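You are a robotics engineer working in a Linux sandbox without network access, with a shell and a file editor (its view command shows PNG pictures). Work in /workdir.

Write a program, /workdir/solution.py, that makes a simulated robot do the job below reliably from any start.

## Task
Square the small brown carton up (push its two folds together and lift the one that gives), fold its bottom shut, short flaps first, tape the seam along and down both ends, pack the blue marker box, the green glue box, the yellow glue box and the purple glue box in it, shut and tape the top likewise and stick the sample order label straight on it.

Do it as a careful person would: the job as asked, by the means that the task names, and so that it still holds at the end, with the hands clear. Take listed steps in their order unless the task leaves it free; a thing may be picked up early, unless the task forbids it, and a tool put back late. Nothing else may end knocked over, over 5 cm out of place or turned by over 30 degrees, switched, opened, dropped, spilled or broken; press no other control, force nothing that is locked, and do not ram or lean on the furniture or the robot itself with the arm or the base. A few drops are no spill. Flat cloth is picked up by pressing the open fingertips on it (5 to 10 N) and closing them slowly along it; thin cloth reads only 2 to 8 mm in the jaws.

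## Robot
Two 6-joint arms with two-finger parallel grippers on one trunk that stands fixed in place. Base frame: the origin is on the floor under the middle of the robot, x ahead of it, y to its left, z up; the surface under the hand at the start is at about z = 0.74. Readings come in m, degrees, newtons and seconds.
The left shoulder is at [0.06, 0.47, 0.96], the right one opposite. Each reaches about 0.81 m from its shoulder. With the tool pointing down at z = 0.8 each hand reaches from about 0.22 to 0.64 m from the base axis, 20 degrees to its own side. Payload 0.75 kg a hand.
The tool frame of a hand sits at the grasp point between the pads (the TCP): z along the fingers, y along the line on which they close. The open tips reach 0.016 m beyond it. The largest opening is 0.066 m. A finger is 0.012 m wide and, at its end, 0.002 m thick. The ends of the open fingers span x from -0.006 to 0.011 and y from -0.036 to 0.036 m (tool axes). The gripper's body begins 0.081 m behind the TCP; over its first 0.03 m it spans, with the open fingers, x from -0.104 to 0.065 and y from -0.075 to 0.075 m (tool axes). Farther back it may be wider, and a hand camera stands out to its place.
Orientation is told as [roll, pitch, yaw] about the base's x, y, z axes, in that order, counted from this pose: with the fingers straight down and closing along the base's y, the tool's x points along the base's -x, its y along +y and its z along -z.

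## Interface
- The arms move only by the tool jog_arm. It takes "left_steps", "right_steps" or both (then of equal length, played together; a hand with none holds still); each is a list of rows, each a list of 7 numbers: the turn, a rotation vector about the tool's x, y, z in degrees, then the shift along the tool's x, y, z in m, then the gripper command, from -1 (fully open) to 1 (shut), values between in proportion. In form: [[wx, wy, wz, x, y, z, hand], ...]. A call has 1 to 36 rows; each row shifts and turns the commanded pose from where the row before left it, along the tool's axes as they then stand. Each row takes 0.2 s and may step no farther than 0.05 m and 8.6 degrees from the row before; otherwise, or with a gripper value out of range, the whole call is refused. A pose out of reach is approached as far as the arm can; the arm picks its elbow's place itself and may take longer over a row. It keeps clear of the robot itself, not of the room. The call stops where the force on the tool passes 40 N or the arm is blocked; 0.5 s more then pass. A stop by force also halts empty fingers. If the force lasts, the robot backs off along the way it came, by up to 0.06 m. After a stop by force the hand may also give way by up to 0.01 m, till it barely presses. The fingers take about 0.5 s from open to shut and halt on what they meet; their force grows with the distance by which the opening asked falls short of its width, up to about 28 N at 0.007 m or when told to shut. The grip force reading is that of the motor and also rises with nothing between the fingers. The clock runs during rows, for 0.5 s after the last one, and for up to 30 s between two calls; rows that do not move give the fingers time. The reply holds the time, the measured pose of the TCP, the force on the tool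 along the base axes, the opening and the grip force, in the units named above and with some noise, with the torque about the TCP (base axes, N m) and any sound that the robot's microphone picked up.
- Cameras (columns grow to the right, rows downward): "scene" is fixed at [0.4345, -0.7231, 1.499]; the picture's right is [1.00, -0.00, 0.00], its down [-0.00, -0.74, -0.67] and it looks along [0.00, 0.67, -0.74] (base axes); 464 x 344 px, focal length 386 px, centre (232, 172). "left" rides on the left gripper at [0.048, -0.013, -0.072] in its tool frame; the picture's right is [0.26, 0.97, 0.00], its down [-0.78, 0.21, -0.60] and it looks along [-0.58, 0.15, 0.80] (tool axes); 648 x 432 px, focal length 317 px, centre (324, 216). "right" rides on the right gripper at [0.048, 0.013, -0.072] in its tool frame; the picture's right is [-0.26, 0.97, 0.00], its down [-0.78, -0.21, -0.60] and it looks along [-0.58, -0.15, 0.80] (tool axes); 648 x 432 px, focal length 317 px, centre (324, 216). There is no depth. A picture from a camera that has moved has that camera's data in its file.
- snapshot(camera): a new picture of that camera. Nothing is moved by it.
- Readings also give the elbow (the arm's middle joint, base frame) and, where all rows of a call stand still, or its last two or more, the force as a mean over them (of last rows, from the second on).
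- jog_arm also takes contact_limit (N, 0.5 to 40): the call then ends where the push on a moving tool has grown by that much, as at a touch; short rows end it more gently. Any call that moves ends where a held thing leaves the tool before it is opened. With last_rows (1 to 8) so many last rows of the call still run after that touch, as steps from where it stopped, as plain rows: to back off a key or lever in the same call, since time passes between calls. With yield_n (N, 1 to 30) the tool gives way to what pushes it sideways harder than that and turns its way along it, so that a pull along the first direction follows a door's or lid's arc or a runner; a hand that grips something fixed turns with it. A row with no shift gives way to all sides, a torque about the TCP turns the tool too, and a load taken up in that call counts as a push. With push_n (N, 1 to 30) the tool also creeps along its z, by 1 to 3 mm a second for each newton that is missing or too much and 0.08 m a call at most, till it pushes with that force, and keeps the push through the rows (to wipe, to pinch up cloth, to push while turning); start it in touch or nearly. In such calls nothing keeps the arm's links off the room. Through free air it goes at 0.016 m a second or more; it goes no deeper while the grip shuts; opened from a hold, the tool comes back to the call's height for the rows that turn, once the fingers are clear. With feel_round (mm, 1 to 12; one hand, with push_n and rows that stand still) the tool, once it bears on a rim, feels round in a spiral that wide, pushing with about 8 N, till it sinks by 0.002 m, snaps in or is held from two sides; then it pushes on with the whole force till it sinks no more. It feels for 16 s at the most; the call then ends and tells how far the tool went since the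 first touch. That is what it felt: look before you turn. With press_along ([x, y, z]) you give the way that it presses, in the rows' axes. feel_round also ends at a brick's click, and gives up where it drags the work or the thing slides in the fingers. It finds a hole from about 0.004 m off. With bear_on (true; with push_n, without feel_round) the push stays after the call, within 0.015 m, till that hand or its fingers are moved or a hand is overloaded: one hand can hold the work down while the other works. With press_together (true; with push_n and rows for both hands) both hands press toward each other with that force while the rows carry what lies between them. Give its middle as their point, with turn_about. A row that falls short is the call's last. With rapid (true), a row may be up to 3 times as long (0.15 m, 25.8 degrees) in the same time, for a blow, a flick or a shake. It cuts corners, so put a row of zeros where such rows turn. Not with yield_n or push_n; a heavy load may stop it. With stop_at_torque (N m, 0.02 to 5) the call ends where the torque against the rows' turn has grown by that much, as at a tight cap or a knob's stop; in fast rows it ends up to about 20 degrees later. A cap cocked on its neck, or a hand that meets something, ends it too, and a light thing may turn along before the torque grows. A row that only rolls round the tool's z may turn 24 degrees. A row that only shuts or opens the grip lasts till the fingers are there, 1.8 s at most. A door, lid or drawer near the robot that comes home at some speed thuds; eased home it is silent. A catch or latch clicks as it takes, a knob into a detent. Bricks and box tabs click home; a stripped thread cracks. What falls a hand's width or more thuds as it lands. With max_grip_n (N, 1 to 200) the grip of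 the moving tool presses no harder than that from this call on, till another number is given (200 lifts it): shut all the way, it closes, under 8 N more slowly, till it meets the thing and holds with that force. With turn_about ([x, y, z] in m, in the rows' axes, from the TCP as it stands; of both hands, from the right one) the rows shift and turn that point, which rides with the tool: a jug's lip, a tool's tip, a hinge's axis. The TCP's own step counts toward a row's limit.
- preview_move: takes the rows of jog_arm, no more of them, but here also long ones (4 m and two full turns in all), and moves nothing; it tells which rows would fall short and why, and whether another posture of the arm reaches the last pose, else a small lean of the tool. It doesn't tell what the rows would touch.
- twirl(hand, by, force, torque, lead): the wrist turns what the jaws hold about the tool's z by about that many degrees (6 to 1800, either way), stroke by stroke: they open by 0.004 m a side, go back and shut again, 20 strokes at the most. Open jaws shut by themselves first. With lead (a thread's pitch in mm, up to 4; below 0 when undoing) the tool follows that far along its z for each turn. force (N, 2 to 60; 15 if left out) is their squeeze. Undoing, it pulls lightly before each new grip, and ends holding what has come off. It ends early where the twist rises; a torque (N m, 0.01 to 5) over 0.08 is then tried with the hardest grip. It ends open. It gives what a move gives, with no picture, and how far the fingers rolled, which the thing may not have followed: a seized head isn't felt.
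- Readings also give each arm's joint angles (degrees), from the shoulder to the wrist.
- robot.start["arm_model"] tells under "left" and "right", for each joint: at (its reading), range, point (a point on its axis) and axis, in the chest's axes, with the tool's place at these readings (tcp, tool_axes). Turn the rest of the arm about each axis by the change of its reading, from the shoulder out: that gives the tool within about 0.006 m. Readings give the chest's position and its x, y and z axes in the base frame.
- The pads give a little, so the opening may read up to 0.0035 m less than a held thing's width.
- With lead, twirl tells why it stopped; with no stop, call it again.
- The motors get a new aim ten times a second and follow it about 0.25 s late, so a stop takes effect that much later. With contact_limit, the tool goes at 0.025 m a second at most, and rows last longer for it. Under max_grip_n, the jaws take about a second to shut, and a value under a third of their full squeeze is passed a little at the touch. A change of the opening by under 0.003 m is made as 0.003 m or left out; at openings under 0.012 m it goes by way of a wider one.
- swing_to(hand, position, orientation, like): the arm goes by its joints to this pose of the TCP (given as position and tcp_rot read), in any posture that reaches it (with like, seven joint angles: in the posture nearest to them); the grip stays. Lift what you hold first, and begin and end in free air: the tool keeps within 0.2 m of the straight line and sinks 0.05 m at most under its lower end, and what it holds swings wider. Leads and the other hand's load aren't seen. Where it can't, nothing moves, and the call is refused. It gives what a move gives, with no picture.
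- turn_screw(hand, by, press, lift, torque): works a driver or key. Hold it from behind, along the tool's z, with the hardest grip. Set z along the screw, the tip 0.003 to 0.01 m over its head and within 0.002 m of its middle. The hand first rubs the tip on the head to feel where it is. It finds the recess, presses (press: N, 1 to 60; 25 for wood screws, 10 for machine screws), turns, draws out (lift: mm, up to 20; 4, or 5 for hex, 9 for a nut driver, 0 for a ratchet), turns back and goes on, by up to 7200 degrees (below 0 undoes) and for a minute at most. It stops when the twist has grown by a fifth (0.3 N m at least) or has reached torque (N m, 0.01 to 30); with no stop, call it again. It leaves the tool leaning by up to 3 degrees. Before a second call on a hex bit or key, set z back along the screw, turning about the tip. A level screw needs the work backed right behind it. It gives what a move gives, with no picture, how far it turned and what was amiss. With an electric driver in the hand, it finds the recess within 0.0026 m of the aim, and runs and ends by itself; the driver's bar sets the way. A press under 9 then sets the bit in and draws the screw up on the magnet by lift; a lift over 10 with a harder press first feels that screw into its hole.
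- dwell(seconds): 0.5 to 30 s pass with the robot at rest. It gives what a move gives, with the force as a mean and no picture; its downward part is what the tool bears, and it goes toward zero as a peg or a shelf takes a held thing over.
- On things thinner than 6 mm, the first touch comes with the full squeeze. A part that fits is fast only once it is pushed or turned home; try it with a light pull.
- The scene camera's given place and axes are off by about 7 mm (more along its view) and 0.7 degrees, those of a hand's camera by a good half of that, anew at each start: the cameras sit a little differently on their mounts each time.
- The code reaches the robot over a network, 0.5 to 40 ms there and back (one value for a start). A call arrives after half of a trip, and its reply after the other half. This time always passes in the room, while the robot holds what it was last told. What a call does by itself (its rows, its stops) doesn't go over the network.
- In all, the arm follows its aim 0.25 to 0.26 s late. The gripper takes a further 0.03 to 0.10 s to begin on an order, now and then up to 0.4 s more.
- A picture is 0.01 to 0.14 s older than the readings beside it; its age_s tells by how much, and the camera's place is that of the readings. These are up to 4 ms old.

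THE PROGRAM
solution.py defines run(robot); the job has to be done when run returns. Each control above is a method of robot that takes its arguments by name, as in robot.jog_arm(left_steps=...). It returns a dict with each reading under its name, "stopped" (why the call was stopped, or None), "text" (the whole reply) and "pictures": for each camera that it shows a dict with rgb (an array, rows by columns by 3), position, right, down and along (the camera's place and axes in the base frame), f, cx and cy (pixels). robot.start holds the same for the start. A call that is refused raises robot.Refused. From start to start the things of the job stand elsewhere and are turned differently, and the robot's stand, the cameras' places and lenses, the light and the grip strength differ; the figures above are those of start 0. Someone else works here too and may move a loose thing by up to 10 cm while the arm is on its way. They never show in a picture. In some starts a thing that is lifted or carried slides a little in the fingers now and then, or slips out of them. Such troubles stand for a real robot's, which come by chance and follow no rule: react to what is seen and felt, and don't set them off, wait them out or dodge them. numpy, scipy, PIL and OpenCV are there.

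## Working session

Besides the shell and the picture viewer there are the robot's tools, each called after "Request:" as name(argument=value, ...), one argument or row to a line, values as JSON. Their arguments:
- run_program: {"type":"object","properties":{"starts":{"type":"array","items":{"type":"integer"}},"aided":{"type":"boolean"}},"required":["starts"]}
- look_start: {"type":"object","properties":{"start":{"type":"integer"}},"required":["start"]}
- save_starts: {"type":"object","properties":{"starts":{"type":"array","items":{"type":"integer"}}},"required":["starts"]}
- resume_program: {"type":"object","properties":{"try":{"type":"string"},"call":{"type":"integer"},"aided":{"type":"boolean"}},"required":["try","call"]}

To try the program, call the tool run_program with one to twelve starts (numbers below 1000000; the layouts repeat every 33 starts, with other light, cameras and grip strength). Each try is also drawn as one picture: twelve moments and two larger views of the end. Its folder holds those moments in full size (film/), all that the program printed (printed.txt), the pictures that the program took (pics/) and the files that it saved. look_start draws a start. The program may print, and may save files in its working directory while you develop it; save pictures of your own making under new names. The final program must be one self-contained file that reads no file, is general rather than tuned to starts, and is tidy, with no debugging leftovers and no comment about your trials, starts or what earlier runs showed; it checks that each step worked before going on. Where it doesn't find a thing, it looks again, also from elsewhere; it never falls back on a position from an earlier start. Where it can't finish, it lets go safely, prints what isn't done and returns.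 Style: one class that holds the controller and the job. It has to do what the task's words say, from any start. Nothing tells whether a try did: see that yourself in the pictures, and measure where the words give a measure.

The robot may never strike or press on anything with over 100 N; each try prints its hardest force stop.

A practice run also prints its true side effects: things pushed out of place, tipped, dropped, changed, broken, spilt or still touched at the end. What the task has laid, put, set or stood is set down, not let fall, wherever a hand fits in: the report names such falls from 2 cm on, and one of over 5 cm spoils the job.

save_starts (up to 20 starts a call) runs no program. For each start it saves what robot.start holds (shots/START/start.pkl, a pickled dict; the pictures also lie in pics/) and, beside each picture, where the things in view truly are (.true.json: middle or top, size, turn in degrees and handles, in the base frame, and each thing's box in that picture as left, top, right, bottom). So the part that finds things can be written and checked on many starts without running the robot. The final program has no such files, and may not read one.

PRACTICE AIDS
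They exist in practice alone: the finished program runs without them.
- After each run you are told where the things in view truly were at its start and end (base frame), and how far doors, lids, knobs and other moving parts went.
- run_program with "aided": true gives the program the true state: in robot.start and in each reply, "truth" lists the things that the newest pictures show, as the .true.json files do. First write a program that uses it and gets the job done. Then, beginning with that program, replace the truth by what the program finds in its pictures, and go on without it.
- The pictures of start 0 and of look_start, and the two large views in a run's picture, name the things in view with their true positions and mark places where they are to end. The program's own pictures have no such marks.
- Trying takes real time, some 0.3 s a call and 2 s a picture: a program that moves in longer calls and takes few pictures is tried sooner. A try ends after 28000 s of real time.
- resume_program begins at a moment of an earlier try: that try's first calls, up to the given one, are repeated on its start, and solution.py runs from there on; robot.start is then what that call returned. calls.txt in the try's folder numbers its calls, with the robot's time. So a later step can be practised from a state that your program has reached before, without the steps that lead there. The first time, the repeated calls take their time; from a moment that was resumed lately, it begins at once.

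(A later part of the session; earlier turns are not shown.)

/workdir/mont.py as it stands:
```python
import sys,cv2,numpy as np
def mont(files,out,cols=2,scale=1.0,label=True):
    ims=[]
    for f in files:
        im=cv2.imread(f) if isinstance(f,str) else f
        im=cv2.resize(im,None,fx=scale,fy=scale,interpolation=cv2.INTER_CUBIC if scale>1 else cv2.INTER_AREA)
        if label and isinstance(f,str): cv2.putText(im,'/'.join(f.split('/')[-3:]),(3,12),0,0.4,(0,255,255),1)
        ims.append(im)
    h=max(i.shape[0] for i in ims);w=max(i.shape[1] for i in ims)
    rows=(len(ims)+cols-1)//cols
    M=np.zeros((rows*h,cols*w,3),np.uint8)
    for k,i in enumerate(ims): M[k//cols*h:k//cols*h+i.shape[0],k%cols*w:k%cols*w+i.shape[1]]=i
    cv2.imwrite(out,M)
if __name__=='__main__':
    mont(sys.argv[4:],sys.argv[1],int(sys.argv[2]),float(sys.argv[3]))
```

```bash
cd /workdir; cat > lst.py <<'E'
import json,pickle,sys
names={}
for s in range(33):
    T={}
    for c in ['scene','left','right']:
        try:
            for t in json.load(open(f'shots/{s}/pics/000_{c}.true.json'))['things']: T[t['name']]=t
        except Exception as e: pass
    names.update(T)
    o=f'{s:2d} '
    for n in T:
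        t=T[n]
        if 'moves' in t or 'inside' in n or 'centre' not in t: continue
        o+=f"{n.split()[0][:1]}{n.split()[-1][:1]}({t['centre'][0]:.2f},{t['centre'][1]:.2f},{t['yaw']:.0f}) "
    p=pickle.load(open(f'shots/{s}/start.pkl','rb'))
    print(o, p['chest position'], )
for n,t in names.items():
    if 'carton' not in n: print(t)
E
python3 lst.py
```

```text
 0 sc(0.32,-0.04,-93) bb(0.56,0.23,36) gb(0.30,0.33,77) yb(0.40,0.19,-17) pb(0.44,0.33,-5) sl(0.51,-0.39,-82)  [0.0001, 0.0001, 0.9601]
 1 sc(0.38,-0.06,-62) bb(0.48,0.23,-179) gb(0.53,0.13,-4) yb(0.32,0.14,-146) pb(0.27,0.33,145) sl(0.52,-0.43,-94)  [0.0002, 0.0, 0.9601]
 2 sc(0.33,0.07,-77) bb(0.55,0.36,-89) gb(0.43,0.45,91) yb(0.38,0.30,-9) pb(0.31,0.49,174) sl(0.38,-0.29,-98) lf(0.41,-0.30,-98)  [0.0001, -0.0, 0.9599]
 3 sc(0.33,-0.04,-75) bb(0.47,0.41,49) gb(0.58,0.00,27) yb(0.27,0.21,-159) pb(0.28,0.36,-131) sl(0.48,-0.38,-81) lf(0.51,-0.38,-81)  [-0.0003, -0.0, 0.9599]
 4 bb(0.54,0.17,76) gb(0.38,0.21,136) yb(0.25,0.18,-118) pb(0.36,0.35,30) sl(0.41,-0.39,-80) lf(0.44,-0.39,-80)  [0.0001, -0.0001, 0.9599]
 5 bb(0.62,0.38,100) gb(0.55,0.03,-62) yb(0.32,0.30,-103) pb(0.27,0.46,16) sl(0.39,-0.28,-86) lf(0.41,-0.28,-86)  [0.0, 0.0, 0.9601]
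 6 sc(0.31,-0.01,-79) bb(0.54,0.17,-84) gb(0.48,0.43,70) yb(0.33,0.20,-54) pb(0.31,0.34,-74) sl(0.44,-0.35,-83) lf(0.47,-0.35,-83)  [-0.0001, -0.0001, 0.9601]
 7 sc(0.38,0.12,-90) bb(0.52,0.30,-13) gb(0.53,0.50,172) yb(0.35,0.32,148) pb(0.38,0.45,72) sl(0.47,-0.26,-90) lf(0.50,-0.26,-90)  [0.0, -0.0002, 0.9601]
 8 sc(0.48,0.07,-90) bb(0.57,0.28,-1) gb(0.54,0.40,-121) yb(0.34,0.27,132) pb(0.35,0.45,-113) sl(0.57,-0.31,-90)  [-0.0, 0.0001, 0.96]
 9 sc(0.38,0.07,-90) bb(0.52,0.25,-169) gb(0.56,0.35,-173) yb(0.23,0.34,-101) pb(0.38,0.40,3) sl(0.47,-0.31,-90)  [0.0001, -0.0, 0.9601]
10 sc(0.51,-0.01,-90) bb(0.58,0.21,-157) gb(0.38,0.30,-11) yb(0.36,0.18,53) pb(0.32,-0.04,-84) sl(0.48,-0.38,-103)  [0.0001, 0.0001, 0.9601]
11 sc(0.45,0.02,-76) bb(0.48,0.22,-152) gb(0.40,0.38,55) yb(0.31,0.23,153) pb(0.58,0.46,148) sl(0.52,-0.33,-96) lf(0.55,-0.34,-96)  [-0.0, 0.0, 0.9601]
12 sc(0.48,0.03,-90) bb(0.48,0.42,-148) gb(0.66,0.23,-87) yb(0.47,0.23,-110) pb(0.33,0.34,-61) sl(0.57,-0.36,-90)  [0.0001, -0.0001, 0.96]
13 sc(0.48,0.07,-90) bb(0.53,0.26,159) gb(0.65,0.40,89) yb(0.41,0.48,133) pb(0.54,0.45,-77) sl(0.57,-0.31,-90)  [-0.0001, 0.0, 0.9599]
14 sc(0.34,-0.06,-99) bb(0.54,0.09,76) gb(0.32,0.30,-16) yb(0.31,0.15,157) pb(0.53,0.34,-82) sl(0.50,-0.38,-84) lf(0.53,-0.38,-84) ll(0.73,-0.10,-93)  [0.0, -0.0, 0.96]
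15 sc(0.41,0.04,-75) bb(0.64,0.13,-18) gb(0.69,0.39,-167) yb(0.39,0.25,104) pb(0.49,0.46,-69) sl(0.63,-0.34,-66)  [-0.0001, 0.0003, 0.9599]
16 sc(0.39,0.01,-86) bb(0.51,0.25,-163) gb(0.46,0.40,104) yb(0.35,0.19,1) pb(0.25,0.35,68) sl(0.45,-0.39,-77)  [-0.0, -0.0001, 0.9601]
17 sc(0.48,0.03,-90) bb(0.67,0.21,-71) gb(0.52,0.35,107) yb(0.65,0.37,76) pb(0.39,0.36,-45) sl(0.57,-0.36,-90)  [0.0001, 0.0001, 0.9598]
18 sc(0.46,-0.09,-108) bb(0.49,0.14,-14) gb(0.50,0.26,5) yb(0.33,0.15,-118) pb(0.33,0.30,59) sl(0.59,-0.38,-125)  [-0.0, -0.0001, 0.96]
19 sc(0.50,0.06,-90) bb(0.60,0.36,-74) gb(0.49,0.50,82) yb(0.52,0.24,3) pb(0.46,0.32,-174) sl(0.69,-0.28,-75)  [-0.0, -0.0001, 0.9601]
20 sc(0.38,0.11,-89) bb(0.53,0.31,-22) gb(0.51,0.43,-23) yb(0.48,0.54,-37) pb(0.29,0.34,33) sl(0.36,-0.25,-93) lf(0.39,-0.25,-93)  [-0.0001, 0.0002, 0.9599]
21 sc(0.38,-0.03,-90) bb(0.55,0.14,-157) gb(0.47,0.36,169) yb(0.29,0.21,124) pb(0.28,0.33,168) sl(0.47,-0.41,-90) lf(0.50,-0.41,-90)  [0.0001, -0.0, 0.96]
22 sc(0.38,0.12,-90) bb(0.54,0.32,88) gb(0.47,0.52,-72) yb(0.44,0.33,143) pb(0.24,0.46,119) sl(0.47,-0.26,-90) lf(0.50,-0.26,-90)  [0.0001, -0.0, 0.9599]
23 sc(0.47,-0.03,-102) bb(0.49,0.22,139) gb(0.49,0.46,14) yb(0.32,0.19,-123) pb(0.35,0.38,86) sl(0.62,-0.34,-103)  [0.0, 0.0, 0.96]
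24 sc(0.36,-0.01,-78) bb(0.41,0.41,31) gb(0.60,0.20,-88) yb(0.34,0.20,-96) pb(0.24,0.26,-118) sl(0.51,-0.34,-79)  [0.0001, 0.0001, 0.96]
25 sc(0.33,-0.02,-84) bb(0.56,0.13,-2) gb(0.57,0.33,-139) yb(0.42,0.23,-90) pb(0.37,0.36,-50) sl(0.54,-0.38,-114)  [-0.0001, -0.0001, 0.96]
26 sc(0.48,-0.05,-84) bb(0.68,0.21,-24) gb(0.72,0.33,36) yb(0.54,0.17,-94) pb(0.56,0.35,-4) sl(0.64,-0.39,-79)  [-0.0, 0.0, 0.9601]
27 bb(0.43,0.39,-24) gb(0.55,0.19,57) yb(0.44,0.17,111) pb(0.27,0.22,-177) sl(0.49,-0.40,-92)  [0.0001, 0.0, 0.96]
28 sc(0.35,0.03,-85) bb(0.60,0.27,49) gb(0.58,0.12,-91) yb(0.41,0.27,19) pb(0.48,0.43,-122) sl(0.37,-0.33,-104) lf(0.40,-0.34,-104)  [-0.0001, -0.0001, 0.9599]
29 sc(0.33,0.06,-96) bb(0.45,0.27,-3) gb(0.48,0.41,-78) yb(0.25,0.27,-106) pb(0.36,0.40,13) sl(0.51,-0.29,-80) ll(0.69,0.07,-89)  [0.0001, -0.0, 0.9599]
30 sc(0.43,0.03,-90) bb(0.51,0.43,-160) gb(0.30,0.27,68) yb(0.44,0.22,126) pb(0.32,0.39,-31) sl(0.53,-0.36,-90) lf(0.55,-0.36,-90)  [-0.0001, -0.0001, 0.96]
31 sc(0.38,0.03,-90) bb(0.55,0.20,-178) gb(0.54,0.28,7) yb(0.31,0.23,0) pb(0.42,0.35,-109) sl(0.47,-0.36,-90)  [-0.0, 0.0, 0.96]
32 sc(0.47,0.05,-123) bb(0.56,0.26,176) gb(0.54,0.35,33) yb(0.32,0.27,-43) pb(0.41,0.47,44) sl(0.56,-0.29,-91) lf(0.59,-0.29,-91)  [-0.0001, 0.0001, 0.9601]
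{'name': 'blue marker box', 'centre': [0.56, 0.259, 0.76], 'size': [0.14, 0.04, 0.04], 'yaw': 176.0, 'tilt': 0, 'foot_top_z': [0.74, 0.78], 'box': [585, 229, 626, 254]}
{'name': 'green glue box', 'centre': [0.536, 0.349, 0.761], 'size': [0.102, 0.042, 0.042], 'yaw': 33.0, 'tilt': 0, 'foot_top_z': [0.74, 0.782]}
{'name': 'yellow glue box', 'centre': [0.324, 0.27, 0.754], 'size': [0.11, 0.053, 0.028], 'yaw': -43.0, 'tilt': 0, 'foot_top_z': [0.74, 0.768], 'box': [609, 0, 648, 29]}
{'name': 'purple glue box', 'centre': [0.405, 0.47, 0.754], 'size': [0.11, 0.053, 0.028], 'yaw': 44.0, 'tilt': 0, 'foot_top_z': [0.74, 0.768]}
{'name': 'sample order label', 'centre': [0.561, -0.294, 0.815], 'size': [0.076, 0.114, 0.0], 'yaw': -91.0, 'tilt': 0, 'foot_top_z': [0.814, 0.816], 'box': [127, 273, 213, 338]}
{'name': 'label feeder', 'centre': [0.587, -0.295, 0.777], 'size': [0.12, 0.118, 0.075], 'yaw': -91.0, 'tilt': 0, 'foot_top_z': [0.74, 0.815], 'box': [118, 252, 246, 351]}
{'name': 'leaflet', 'centre': [0.691, 0.072, 0.873], 'size': [0.42, 0.193, 0.265], 'yaw': -89.0, 'tilt': 0, 'foot_top_z': [0.74, 1.005], 'box': [280, 269, 579, 432]}
```

```bash
cd /workdir; python3 mont.py v/b.png 4 1 $(for i in 13 14 15 16 17 18 19 20 21 22 23 24 25 26 27 28 29 30 31 32; do echo shots/$i/pics/000_scene.png; done)
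```

```text
(no output)
```

View /workdir/v/b.png

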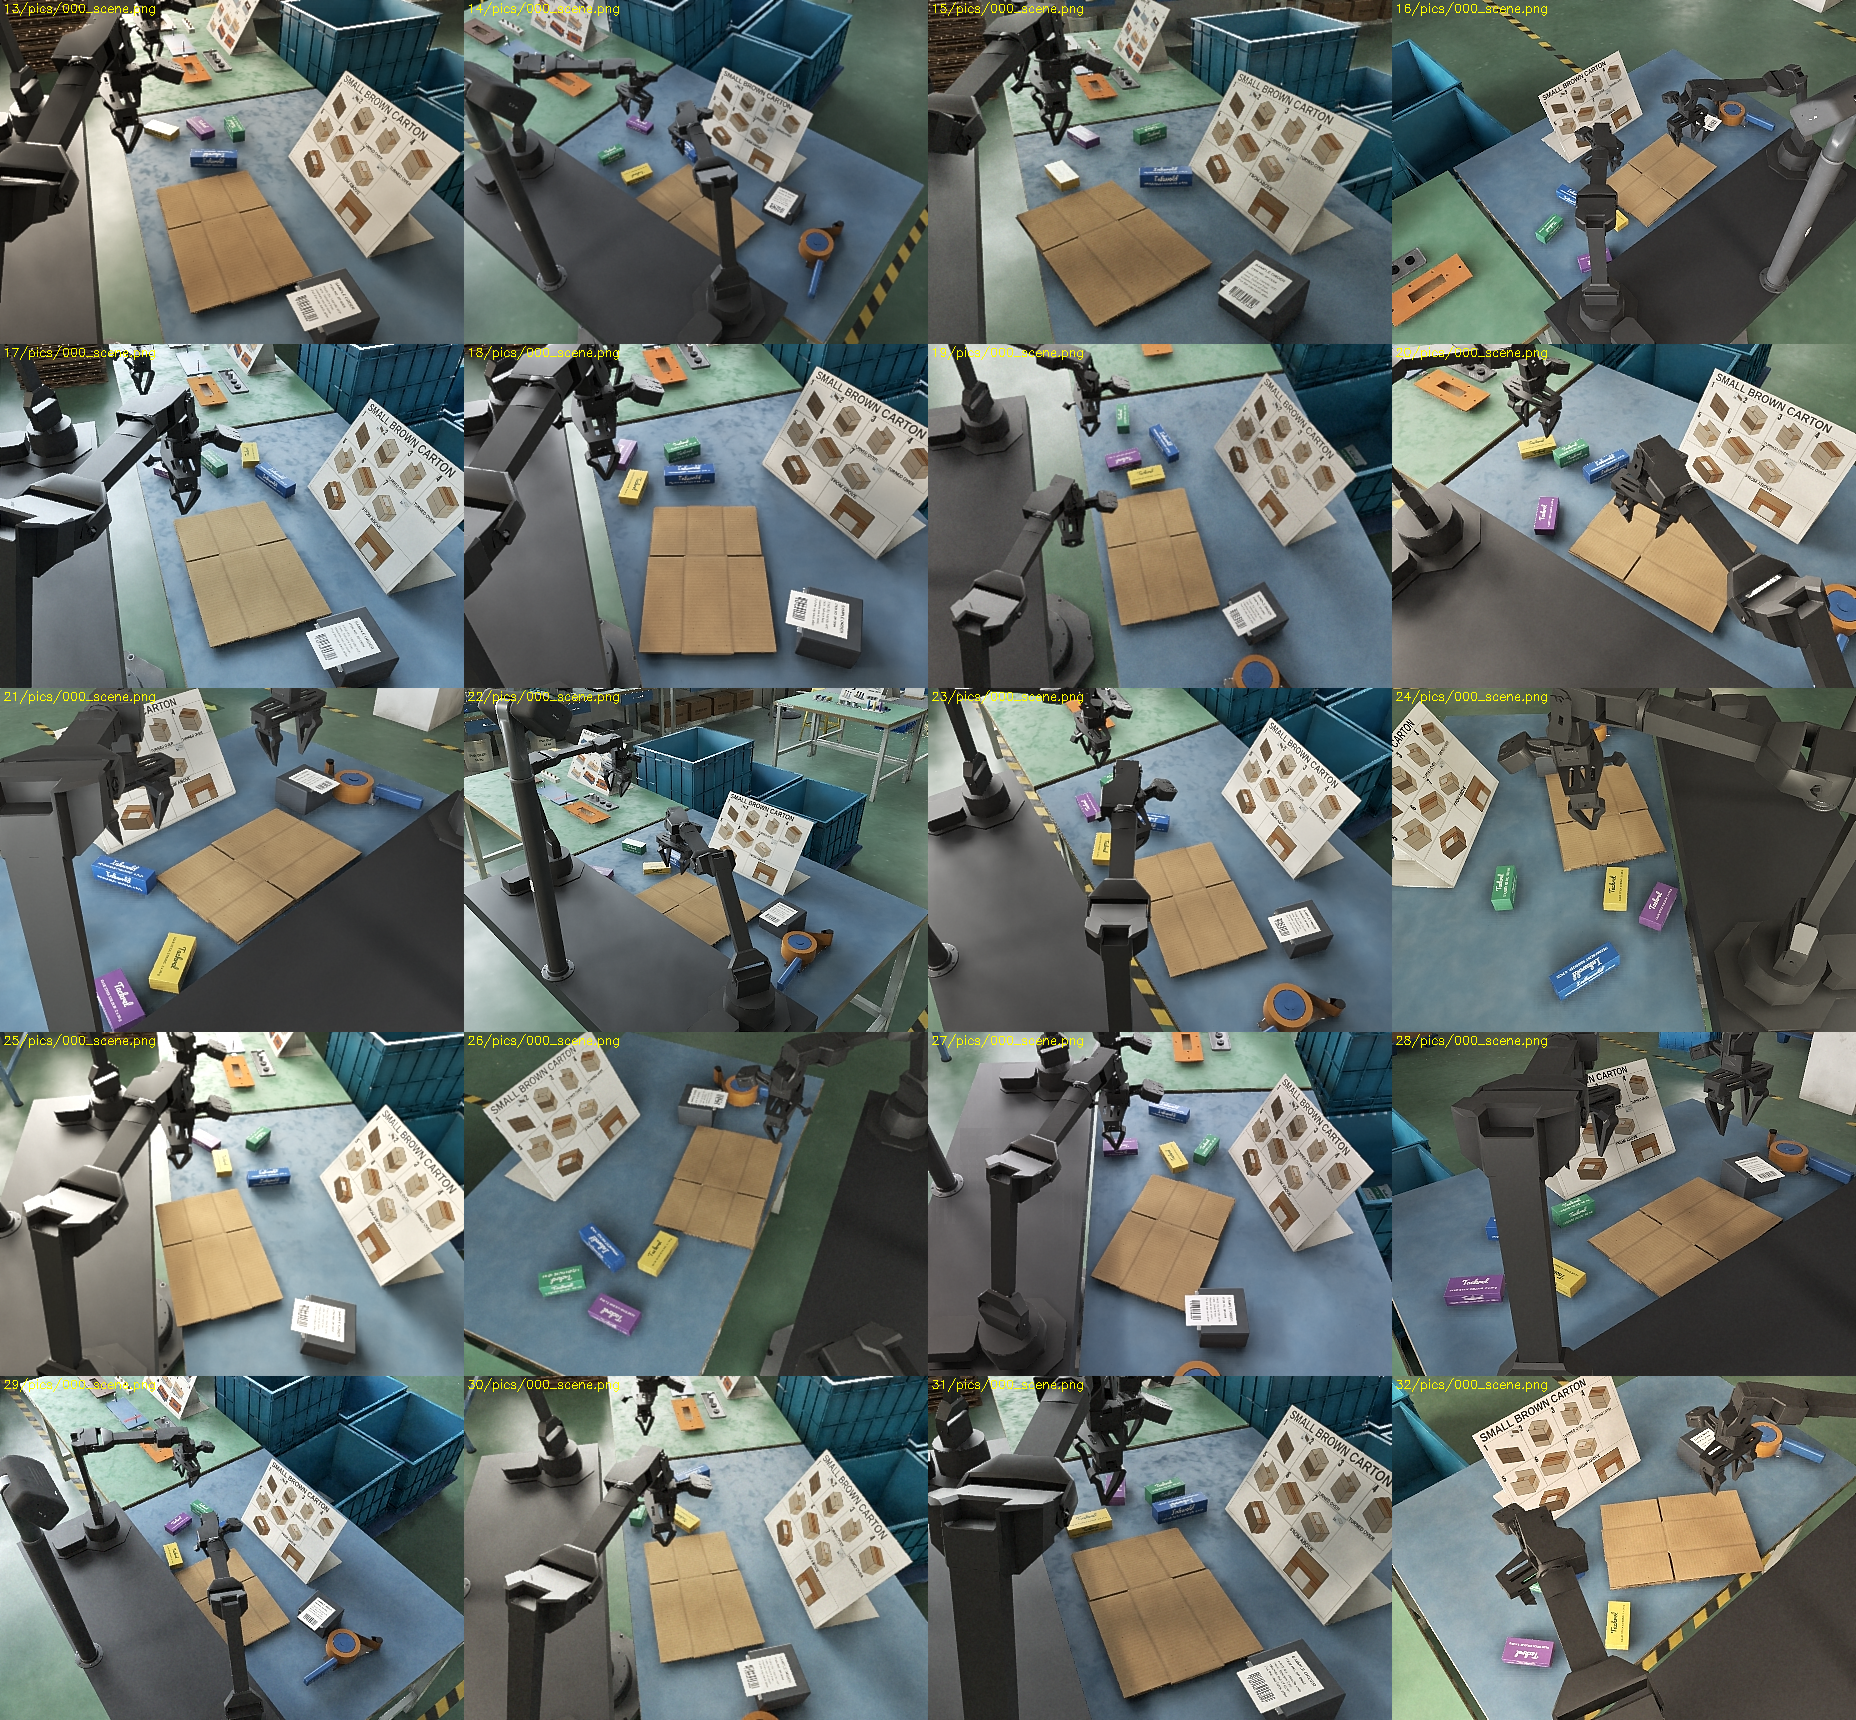

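```bash
cd /workdir; cat > solution.py <<'E'
import numpy as np, cv2, json, time
from scipy.spatial.transform import Rotation as Rot
R0=np.diag([-1.,1,-1])
def rpy(r): return Rot.from_euler('xyz',r,degrees=True).as_matrix()@R0
def run(robot):
    st=robot.start
    print([k for k in st]); print(dir(robot))
    for t in st.get('truth',[]): 
        if 'carton' not in t['name']: print(t)
    def show(r):
        print(r['text']); print(list(r.keys()), list(r.get('pictures',{}).keys()))
    r=robot.jog_arm(left_steps=[[0,0,0,0,0,0,-1]]*2); show(r)
    r=robot.jog_arm(left_steps=[[0,0,0,0,0,-0.02,-1]]*2); show(r)
    r=robot.jog_arm(left_steps=[[0,0,0,0,0,0,-1]]*2); print(r['left_position'])
    r=robot.jog_arm(left_steps=[[0,0,0,0,0,0,-1]]*2); print(r['left_position'])
    r=robot.jog_arm(left_steps=[[0,0,0,0,0,0.02,-1]]*2); print(r['left_position'])
    r=robot.jog_arm(left_steps=[[0,0,0,0,0,0,-1]]*2); print(r['left_position'])
    r=robot.preview_move(left_steps=[[0,0,0,0,0,-0.9,-1]]); show(r)
    def go(h,p,o):
        try:
            r=robot.swing_to(hand=h,position=p,orientation=o); print(h,p,o,r[h+'_position'],r[h+'_tcp_rot'],r[h+'_joint angles'],r['time'])
        except robot.Refused as e: print('refused',e)
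        r=robot.snapshot(camera=h)
        for t in r.get('truth',[]): 
            if 'carton' not in t['name'] and 'box' not in t['name']: print(t)
    go('right',[0.40,-0.55,1.0],[0,20,0])
    go('right',[0.42,-0.58,0.88],[0,30,0])
    go('right',[0.42,-0.62,0.88],[0,30,-90])
    go('right',[0.42,-0.50,0.9],[0,0,-90])
    go('left',[0.58,0.0,1.0],[0,-20,0])
    go('left',[0.60,-0.1,0.98],[0,-20,0])
    robot.snapshot(camera='scene')
E
```

```text
(no output)
```

Request:
run_program(
  starts=[0],
  aided=true,
)

```text
start 0: the program ran to its end; ended at 12 s after 20 calls; force stops 0; side effects: none; picture: runs/004_start0/film.png
truly, at the start (base frame, m): small brown carton middle [0.323, -0.036, 0.742], turned -93.0 degrees; blue marker box middle [0.556, 0.23, 0.76], turned 36.0 degrees; small brown carton inside top [0.278, -0.034, 0.828], turned -93.0 degrees; green glue box middle [0.3, 0.333, 0.761], turned 77.0 degrees; yellow glue box middle [0.402, 0.186, 0.754], turned -17.0 degrees; purple glue box middle [0.444, 0.334, 0.754], turned -5.0 degrees; sample order label middle [0.513, -0.393, 0.815], turned -82.0 degrees; small brown carton back wall middle [0.314, -0.206, 0.752], turned to 178.0 degrees (shut 90.0, open 0.0); small brown carton left wall middle [0.324, -0.001, 0.749], turned to 2.0 degrees (shut 90.0, open 0.0); small brown carton back top flap middle [0.408, -0.211, 0.752], turned to 0.0 degrees (shut 90.0, open 0.0); small brown carton front top flap middle [0.416, -0.041, 0.742], turned to 0.0 degrees (shut 90.0, open 0.0); small brown carton left top flap middle [0.414, -0.006, 0.749], turned to 0.0 degrees (shut 90.0, open 0.0); small brown carton back bottom flap middle [0.221, -0.201, 0.752], turned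 to 0.0 degrees (shut 90.0, open 0.0); small brown carton right wall middle [0.313, -0.241, 0.745], turned to 2.0 degrees (shut 90.0, open 0.0); small brown carton front bottom flap middle [0.229, -0.032, 0.742], turned to 0.0 degrees (shut 90.0, open 0.0); small brown carton left bottom flap middle [0.235, 0.003, 0.749], turned to 0.0 degrees (shut 90.0, open 0.0)
truly, at the end (base frame, m): small brown carton middle [0.323, -0.036, 0.742], turned -93.0 degrees; blue marker box middle [0.556, 0.23, 0.76], turned 36.0 degrees; small brown carton inside top [0.278, -0.034, 0.828], turned -93.0 degrees; green glue box middle [0.3, 0.333, 0.761], turned 77.0 degrees; yellow glue box middle [0.402, 0.186, 0.754], turned -17.0 degrees; purple glue box middle [0.444, 0.334, 0.754], turned -5.0 degrees; sample order label middle [0.513, -0.393, 0.815], turned -82.0 degrees; blue tape gun middle [0.405, -0.565, 0.769], turned 4.0 degrees; label feeder middle [0.539, -0.389, 0.777], turned -82.0 degrees; small brown carton back top flap middle [0.408, -0.211, 0.752], turned to 0.0 degrees (shut 90.0, open 0.0); small brown carton left wall middle [0.324, -0.001, 0.749], turned to 2.0 degrees (shut 90.0, open 0.0); small brown carton left top flap middle [0.414, -0.006, 0.749], turned to 0.0 degrees (shut 90.0, open 0.0); small brown carton back wall middle [0.314, -0.206, 0.752], turned to 178.0 degrees (shut 90.0, open 0.0); small brown carton left bottom flap middle [0.235, 0.003, 0.749], turned to 0.0 degrees (shut 90.0, open 0.0); small brown carton right bottom flap middle [0.223, -0.237, 0.745], turned to -0.0 degrees (shut 90.0, open 0.0); small brown carton front top flap middle [0.416, -0.041, 0.742], turned to 0.0 degrees (shut 90.0, open 0.0)
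truly, parts that move: small brown carton back wall turns from 90 (shut) to 0 (open) degrees: 178 at the start, 178 to 178 on the way, 178 at the end; small brown carton left wall turns from 90 (shut) to 0 (open) degrees: 2 at the start, 2 to 2 on the way, 2 at the end; small brown carton back top flap turns from 90 (shut) to 0 (open) degrees: 0 at the start, 0 to 0 on the way, 0 at the end; small brown carton front top flap turns from 90 (shut) to 0 (open) degrees: 0 at the start, 0 to 0 on the way, 0 at the end; small brown carton left top flap turns from 90 (shut) to 0 (open) degrees: 0 at the start, 0 to 0 on the way, 0 at the end; small brown carton back bottom flap turns from 90 (shut) to 0 (open) degrees: 0 at the start, 0 to 0 on the way, 0 at the end; small brown carton right wall turns from 90 (shut) to 0 (open) degrees: 2 at the start, 2 to 2 on the way, 2 at the end; small brown carton front bottom flap turns from 90 (shut) to 0 (open) degrees: 0 at the start, 0 to 0 on the way, 0 at the end
size': [0.307, 0.125, 0.058], 'yaw': 4.0, 'tilt': 0, 'foot_top_z': [0.74, 0.798], 'handles': [[0.312, -0.588, 0.769]]}
{'name': 'label feeder', 'centre': [0.539, -0.389, 0.777], 'size': [0.12, 0.118, 0.075], 'yaw': -82.0, 'tilt': 0, 'foot_top_z': [0.74, 0.815]}
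right [0.42, -0.62, 0.88] [0, 30, -90] [0.417, -0.6178, 0.8644] [-2.1, 31.0, -90.5] [-34.6, 27.3, 0.0, 95.8, 24.5, 78.5, 45.7] 10.2
{'name': 'sample order label', 'centre': [0.513, -0.393, 0.815], 'size': [0.076, 0.114, 0.0], 'yaw': -82.0, 'tilt': 0, 'foot_top_z': [0.814, 0.816]}
{'name': 'blue tape gun', 'centre': [0.405, -0.565, 0.769], 'size': [0.307, 0.125, 0.058], 'yaw': 4.0, 'tilt': 0, 'foot_top_z': [0.74, 0.798], 'handles': [[0.312, -0.588, 0.769]]}
{'name': 'label feeder', 'centre': [0.539, -0.389, 0.777], 'size': [0.12, 0.118, 0.075], 'yaw': -82.0, 'tilt': 0, 'foot_top_z': [0.74, 0.815]}
right [0.42, -0.5, 0.9] [0, 0, -90] [0.4183, -0.5013, 0.8883] [-2.2, 0.4, -90.0] [-5.1, 10.2, 0.0, 111.4, 0.3, 60.7, 84.7] 11.5
{'name': 'sample order label', 'centre': [0.513, -0.393, 0.815], 'size': [0.076, 0.114, 0.0], 'yaw': -82.0, 'tilt': 0, 'foot_top_z': [0.814, 0.816]}
{'name': 'blue tape gun', 'centre': [0.405, -0.565, 0.769], 'size': [0.307, 0.125, 0.058], 'yaw': 4.0, 'tilt': 0, 'foot_top_z': [0.74, 0.798], 'handles': [[0.312, -0.588, 0.769]]}
{'name': 'label feeder', 'centre': [0.539, -0.389, 0.777], 'size': [0.12, 0.118, 0.075], 'yaw': -82.0, 'tilt': 0, 'foot_top_z': [0.74, 0.815]}
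refused it found no way there; nothing moved
{'name': 'sample order label', 'centre': [0.513, -0.393, 0.815], 'size': [0.076, 0.114, 0.0], 'yaw': -82.0, 'tilt': 0, 'foot_top_z': [0.814, 0.816]}
{'name': 'blue tape gun', 'centre': [0.405, -0.565, 0.769], 'size': [0.307, 0.125, 0.058], 'yaw': 4.0, 'tilt': 0, 'foot_top_z': [0.74, 0.798], 'handles': [[0.312, -0.588, 0.769]]}
{'name': 'label feeder', 'centre': [0.539, -0.389, 0.777], 'size': [0.12, 0.118, 0.075], 'yaw': -82.0, 'tilt': 0, 'foot_top_z': [0.74, 0.815]}
refused it found no way there; nothing moved
{'name': 'sample order label', 'centre': [0.513, -0.393, 0.815], 'size': [0.076, 0.114, 0.0], 'yaw': -82.0, 'tilt': 0, 'foot_top_z': [0.814, 0.816]}
{'name': 'blue tape gun', 'centre': [0.405, -0.565, 0.769], 'size': [0.307, 0.125, 0.058], 'yaw': 4.0, 'tilt': 0, 'foot_top_z': [0.74, 0.798], 'handles': [[0.312, -0.588, 0.769]]}
{'name': 'label feeder', 'centre': [0.539, -0.389, 0.777], 'size': [0.12, 0.118, 0.075], 'yaw': -82.0, 'tilt': 0, 'foot_top_z': [0.74, 0.815]}
```

```bash
cd /workdir; ls -R runs/004_start0 | head -60; head -c 5000 runs/004_start0/printed.txt; cat runs/004_start0/calls.txt | cut -c1-200
```

```text
runs/004_start0:
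calls.txt
film
film.png
pics
printed.txt
solution.py

runs/004_start0/film:
00_0s.png
01_0s.png
02_6s.png
03_6s.png
04_6s.png
05_12s.png
06_12s.png
07_12s.png
08_12s.png
09_12s.png
10_12s.png
11_12s.png

runs/004_start0/pics:
000_left.json
000_left.png
000_right.json
000_right.png
000_scene.json
000_scene.png
010_right.json
010_right.png
012_right.json
012_right.png
014_right.json
014_right.png
017_right.json
017_right.png
019_left.json
019_left.png
021_left.json
021_left.png
022_scene.json
022_scene.png
['stopped', 'text', 'time', 'left_position', 'left_tcp_rot', 'left_ft_force', 'left_wrist_torque', 'left_finger_gap', 'left_grasp_force', 'left_joint angles', 'left_elbow', 'right_position', 'right_tcp_rot', 'right_ft_force', 'right_wrist_torque', 'right_finger_gap', 'right_grasp_force', 'right_joint angles', 'right_elbow', 'chest position', 'chest axes', 'truth', 'pictures', 'arm_model']
['Refused', '__class__', '__delattr__', '__dict__', '__dir__', '__doc__', '__eq__', '__firstlineno__', '__format__', '__ge__', '__getattr__', '__getattribute__', '__getstate__', '__gt__', '__hash__', '__init__', '__init_subclass__', '__le__', '__lt__', '__module__', '__ne__', '__new__', '__reduce__', '__reduce_ex__', '__repr__', '__setattr__', '__sizeof__', '__static_attributes__', '__str__', '__subclasshook__', '__weakref__', '_answer', '_n', 'start']
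{'name': 'blue marker box', 'centre': [0.556, 0.23, 0.76], 'size': [0.14, 0.04, 0.04], 'yaw': 36.0, 'tilt': 0, 'foot_top_z': [0.74, 0.78]}
{'name': 'green glue box', 'centre': [0.3, 0.333, 0.761], 'size': [0.102, 0.042, 0.042], 'yaw': 77.0, 'tilt': 0, 'foot_top_z': [0.74, 0.782]}
{'name': 'yellow glue box', 'centre': [0.402, 0.186, 0.754], 'size': [0.11, 0.053, 0.028], 'yaw': -17.0, 'tilt': 0, 'foot_top_z': [0.74, 0.768]}
{'name': 'purple glue box', 'centre': [0.444, 0.334, 0.754], 'size': [0.11, 0.053, 0.028], 'yaw': -5.0, 'tilt': 0, 'foot_top_z': [0.74, 0.768]}
{'name': 'sample order label', 'centre': [0.513, -0.393, 0.815], 'size': [0.076, 0.114, 0.0], 'yaw': -82.0, 'tilt': 0, 'foot_top_z': [0.814, 0.816]}
time: 1.0
left_position: [0.3613, 0.2112, 1.0027]
left_tcp_rot: [0.6, 0.5, 0.0]
left_ft_force: [-0.2, 0.7, -1.0]
left_mean force: [-0.36, 0.95, -0.34]
left_wrist_torque: [-0.03, -0.02, -0.02]
left_finger_gap: 0.0659
left_grasp_force: 0.1
left_joint angles: [40.7, 8.5, 0.0, 90.2, -0.1, 82.1, 40.7]
left_elbow: [0.1378, 0.4032, 1.2481]
right_position: [0.337, -0.1091, 1.0379]
right_tcp_rot: [-0.7, 0.4, 0.0]
right_ft_force: [1.5, 1.2, 1.5]
right_mean force: [1.35, 1.66, 1.16]
right_wrist_torque: [-0.08, 0.08, 0.0]
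right_finger_gap: 0.0659
right_grasp_force: 0.1
right_joint angles: [52.5, 19.9, 0.0, 67.1, -0.1, 93.8, 52.5]
right_elbow: [0.1561, -0.344, 1.2219]
left joints allow a turn about the tool's z of: [210.0, -130.0]
chest position: [0.0001, 0.0001, 0.9601]
chest axes: [[1.0, 0.0, 0.0], [0.0, 1.0, 0.0], [0.0, 0.0, 1.0]]
['stopped', 'text', 'time', 'left_position', 'left_tcp_rot', 'left_ft_force', 'left_mean force', 'left_wrist_torque', 'left_finger_gap', 'left_grasp_force', 'left_joint angles', 'left_elbow', 'right_position', 'right_tcp_rot', 'right_ft_force', 'right_mean force', 'right_wrist_torque', 'right_finger_gap', 'right_grasp_force', 'right_joint angles', 'right_elbow', "left joints allow a turn about the tool's z of", 'chest position', 'chest axes', 'truth', 'pictures'] []
time: 1.9
left_position: [0.3608, 0.2113, 1.033]
left_tcp_rot: [1.2, 1.2, 0.0]
left_ft_force: [-1.8, -0.1, -2.7]
left_wrist_torque: [-0.03, -0.09, -0.01]
left_finger_gap: 0.0659
left_grasp_force: 0.0
left_joint angles: [40.7, 8.5, 0.0, 84.4, -0.1, 88.9, 40.7]
left_elbow: [0.1378, 0.4032, 1.2481]
right_position: [0.337, -0.1091, 1.0378]
right_tcp_rot: [-0.7, 0.4, 0.0]
right_ft_force: [1.6, 1.4, 1.8]
right_wrist_torque: [-0.09, 0.09, 0.01]
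right_finger_gap: 0.0659
right_grasp_force: 0.1
right_joint angles: [52.5, 19.9, 0.0, 67.1, -0.1, 93.8, 52.5]
right_elbow: [0.1561, -0.344, 1.2219]
left joints allow a turn about the tool's z of: [210.0, -130.0]
chest position: [0.0001, 0.0001, 0.9601]
chest axes: [[1.0, 0.0, 0.0], [0.0, 1.0, 0.0], [0.0, 0.0, 1.0]]
['stopped', 'text', 'time', 'left_position', 'left_tcp_rot', 'left_ft_force', 'left_wrist_torque', 'left_finger_gap', 'left_grasp_force', 'left_joint angles', 'left_elbow', 'right_position', 'right_tcp_rot', 'right_ft_force', 'right_wrist_torque', 'right_finger_gap', 'right_grasp_force', 'right_joint angles', 'right_elbow', "left joints allow a turn about the tool's z of", 'chest position', 'chest axes', 'truth', 'pictures'] []
[0.3609, 0.2113, 1.0344]
[0.3611, 0.2112, 1.0347]
[0.3613, 0.2107, 1.0028]
[0.3612, 0.2108, 1.002]
left hand would fall short: row 1 (row 1: joint 5 at its end (1 is at the shoulder); short by 0.706 m and 0.0 degrees; no clear posture reaches the last pose from here)
['stopped', 'text', 'left hand would fall short', 'truth', 'pictures'] []
right [0.4, -0.55, 1.0] [0, 20, 0] [0.4031, -0.5492, 0.987] [0.3, 21.7, 0.1] [-10.9, 14.2, 0.0, 88.0, -3.8, 99.1, -10.9] 7.6
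{'name': 'sample order label', 'centre': [0.513, -0.393, 0.815], 'size': [0.076, 0.114, 0.0], 'yaw': -82.0, 'tilt': 0, 'foot_top_z': [0.814, 0.816]}
{'name': 'blue tape gun', 'centre': [0.405, -0.565, 0.769], 'size': [0.307, 0.125, 0.058], 'yaw': 4.0, 'tilt': 0, 'foot_top_z': [0.74, 0.798], 'handles': [[0.312, -0.588, 0.769]]}
{'name': 'label feeder', 'centre': [0.539, -0.389, 0.777], 'size': [0.12, 0.118, 0.075], 'yaw': -82.0, 'tilt': 0, 'foot_top_z': [0.74, 0.815]1 1.0 s jog_arm
2 1.9 s jog_arm
3 2.8 s jog_arm
4 3.8 s jog_arm
5 4.7 s jog_arm
6 5.6 s jog_arm
7 5.6 s preview_move
8 7.6 s swing_to
9 7.6 s snapshot
10 8.7 s swing_to
11 8.7 s snapshot
12 10.2 s swing_to
13 10.2 s snapshot
14 11.5 s swing_to
15 11.5 s snapshot
16 11.6 s snapshot
17 11.6 s snapshot
18 11.7 s snapshot
```

```bash
cd /workdir; P=runs/004_start0/pics; python3 mont.py v/a.png 2 1.4 $P/010_right.png $P/012_right.png $P/014_right.png $P/017_right.png
```

```text
(no output)
```

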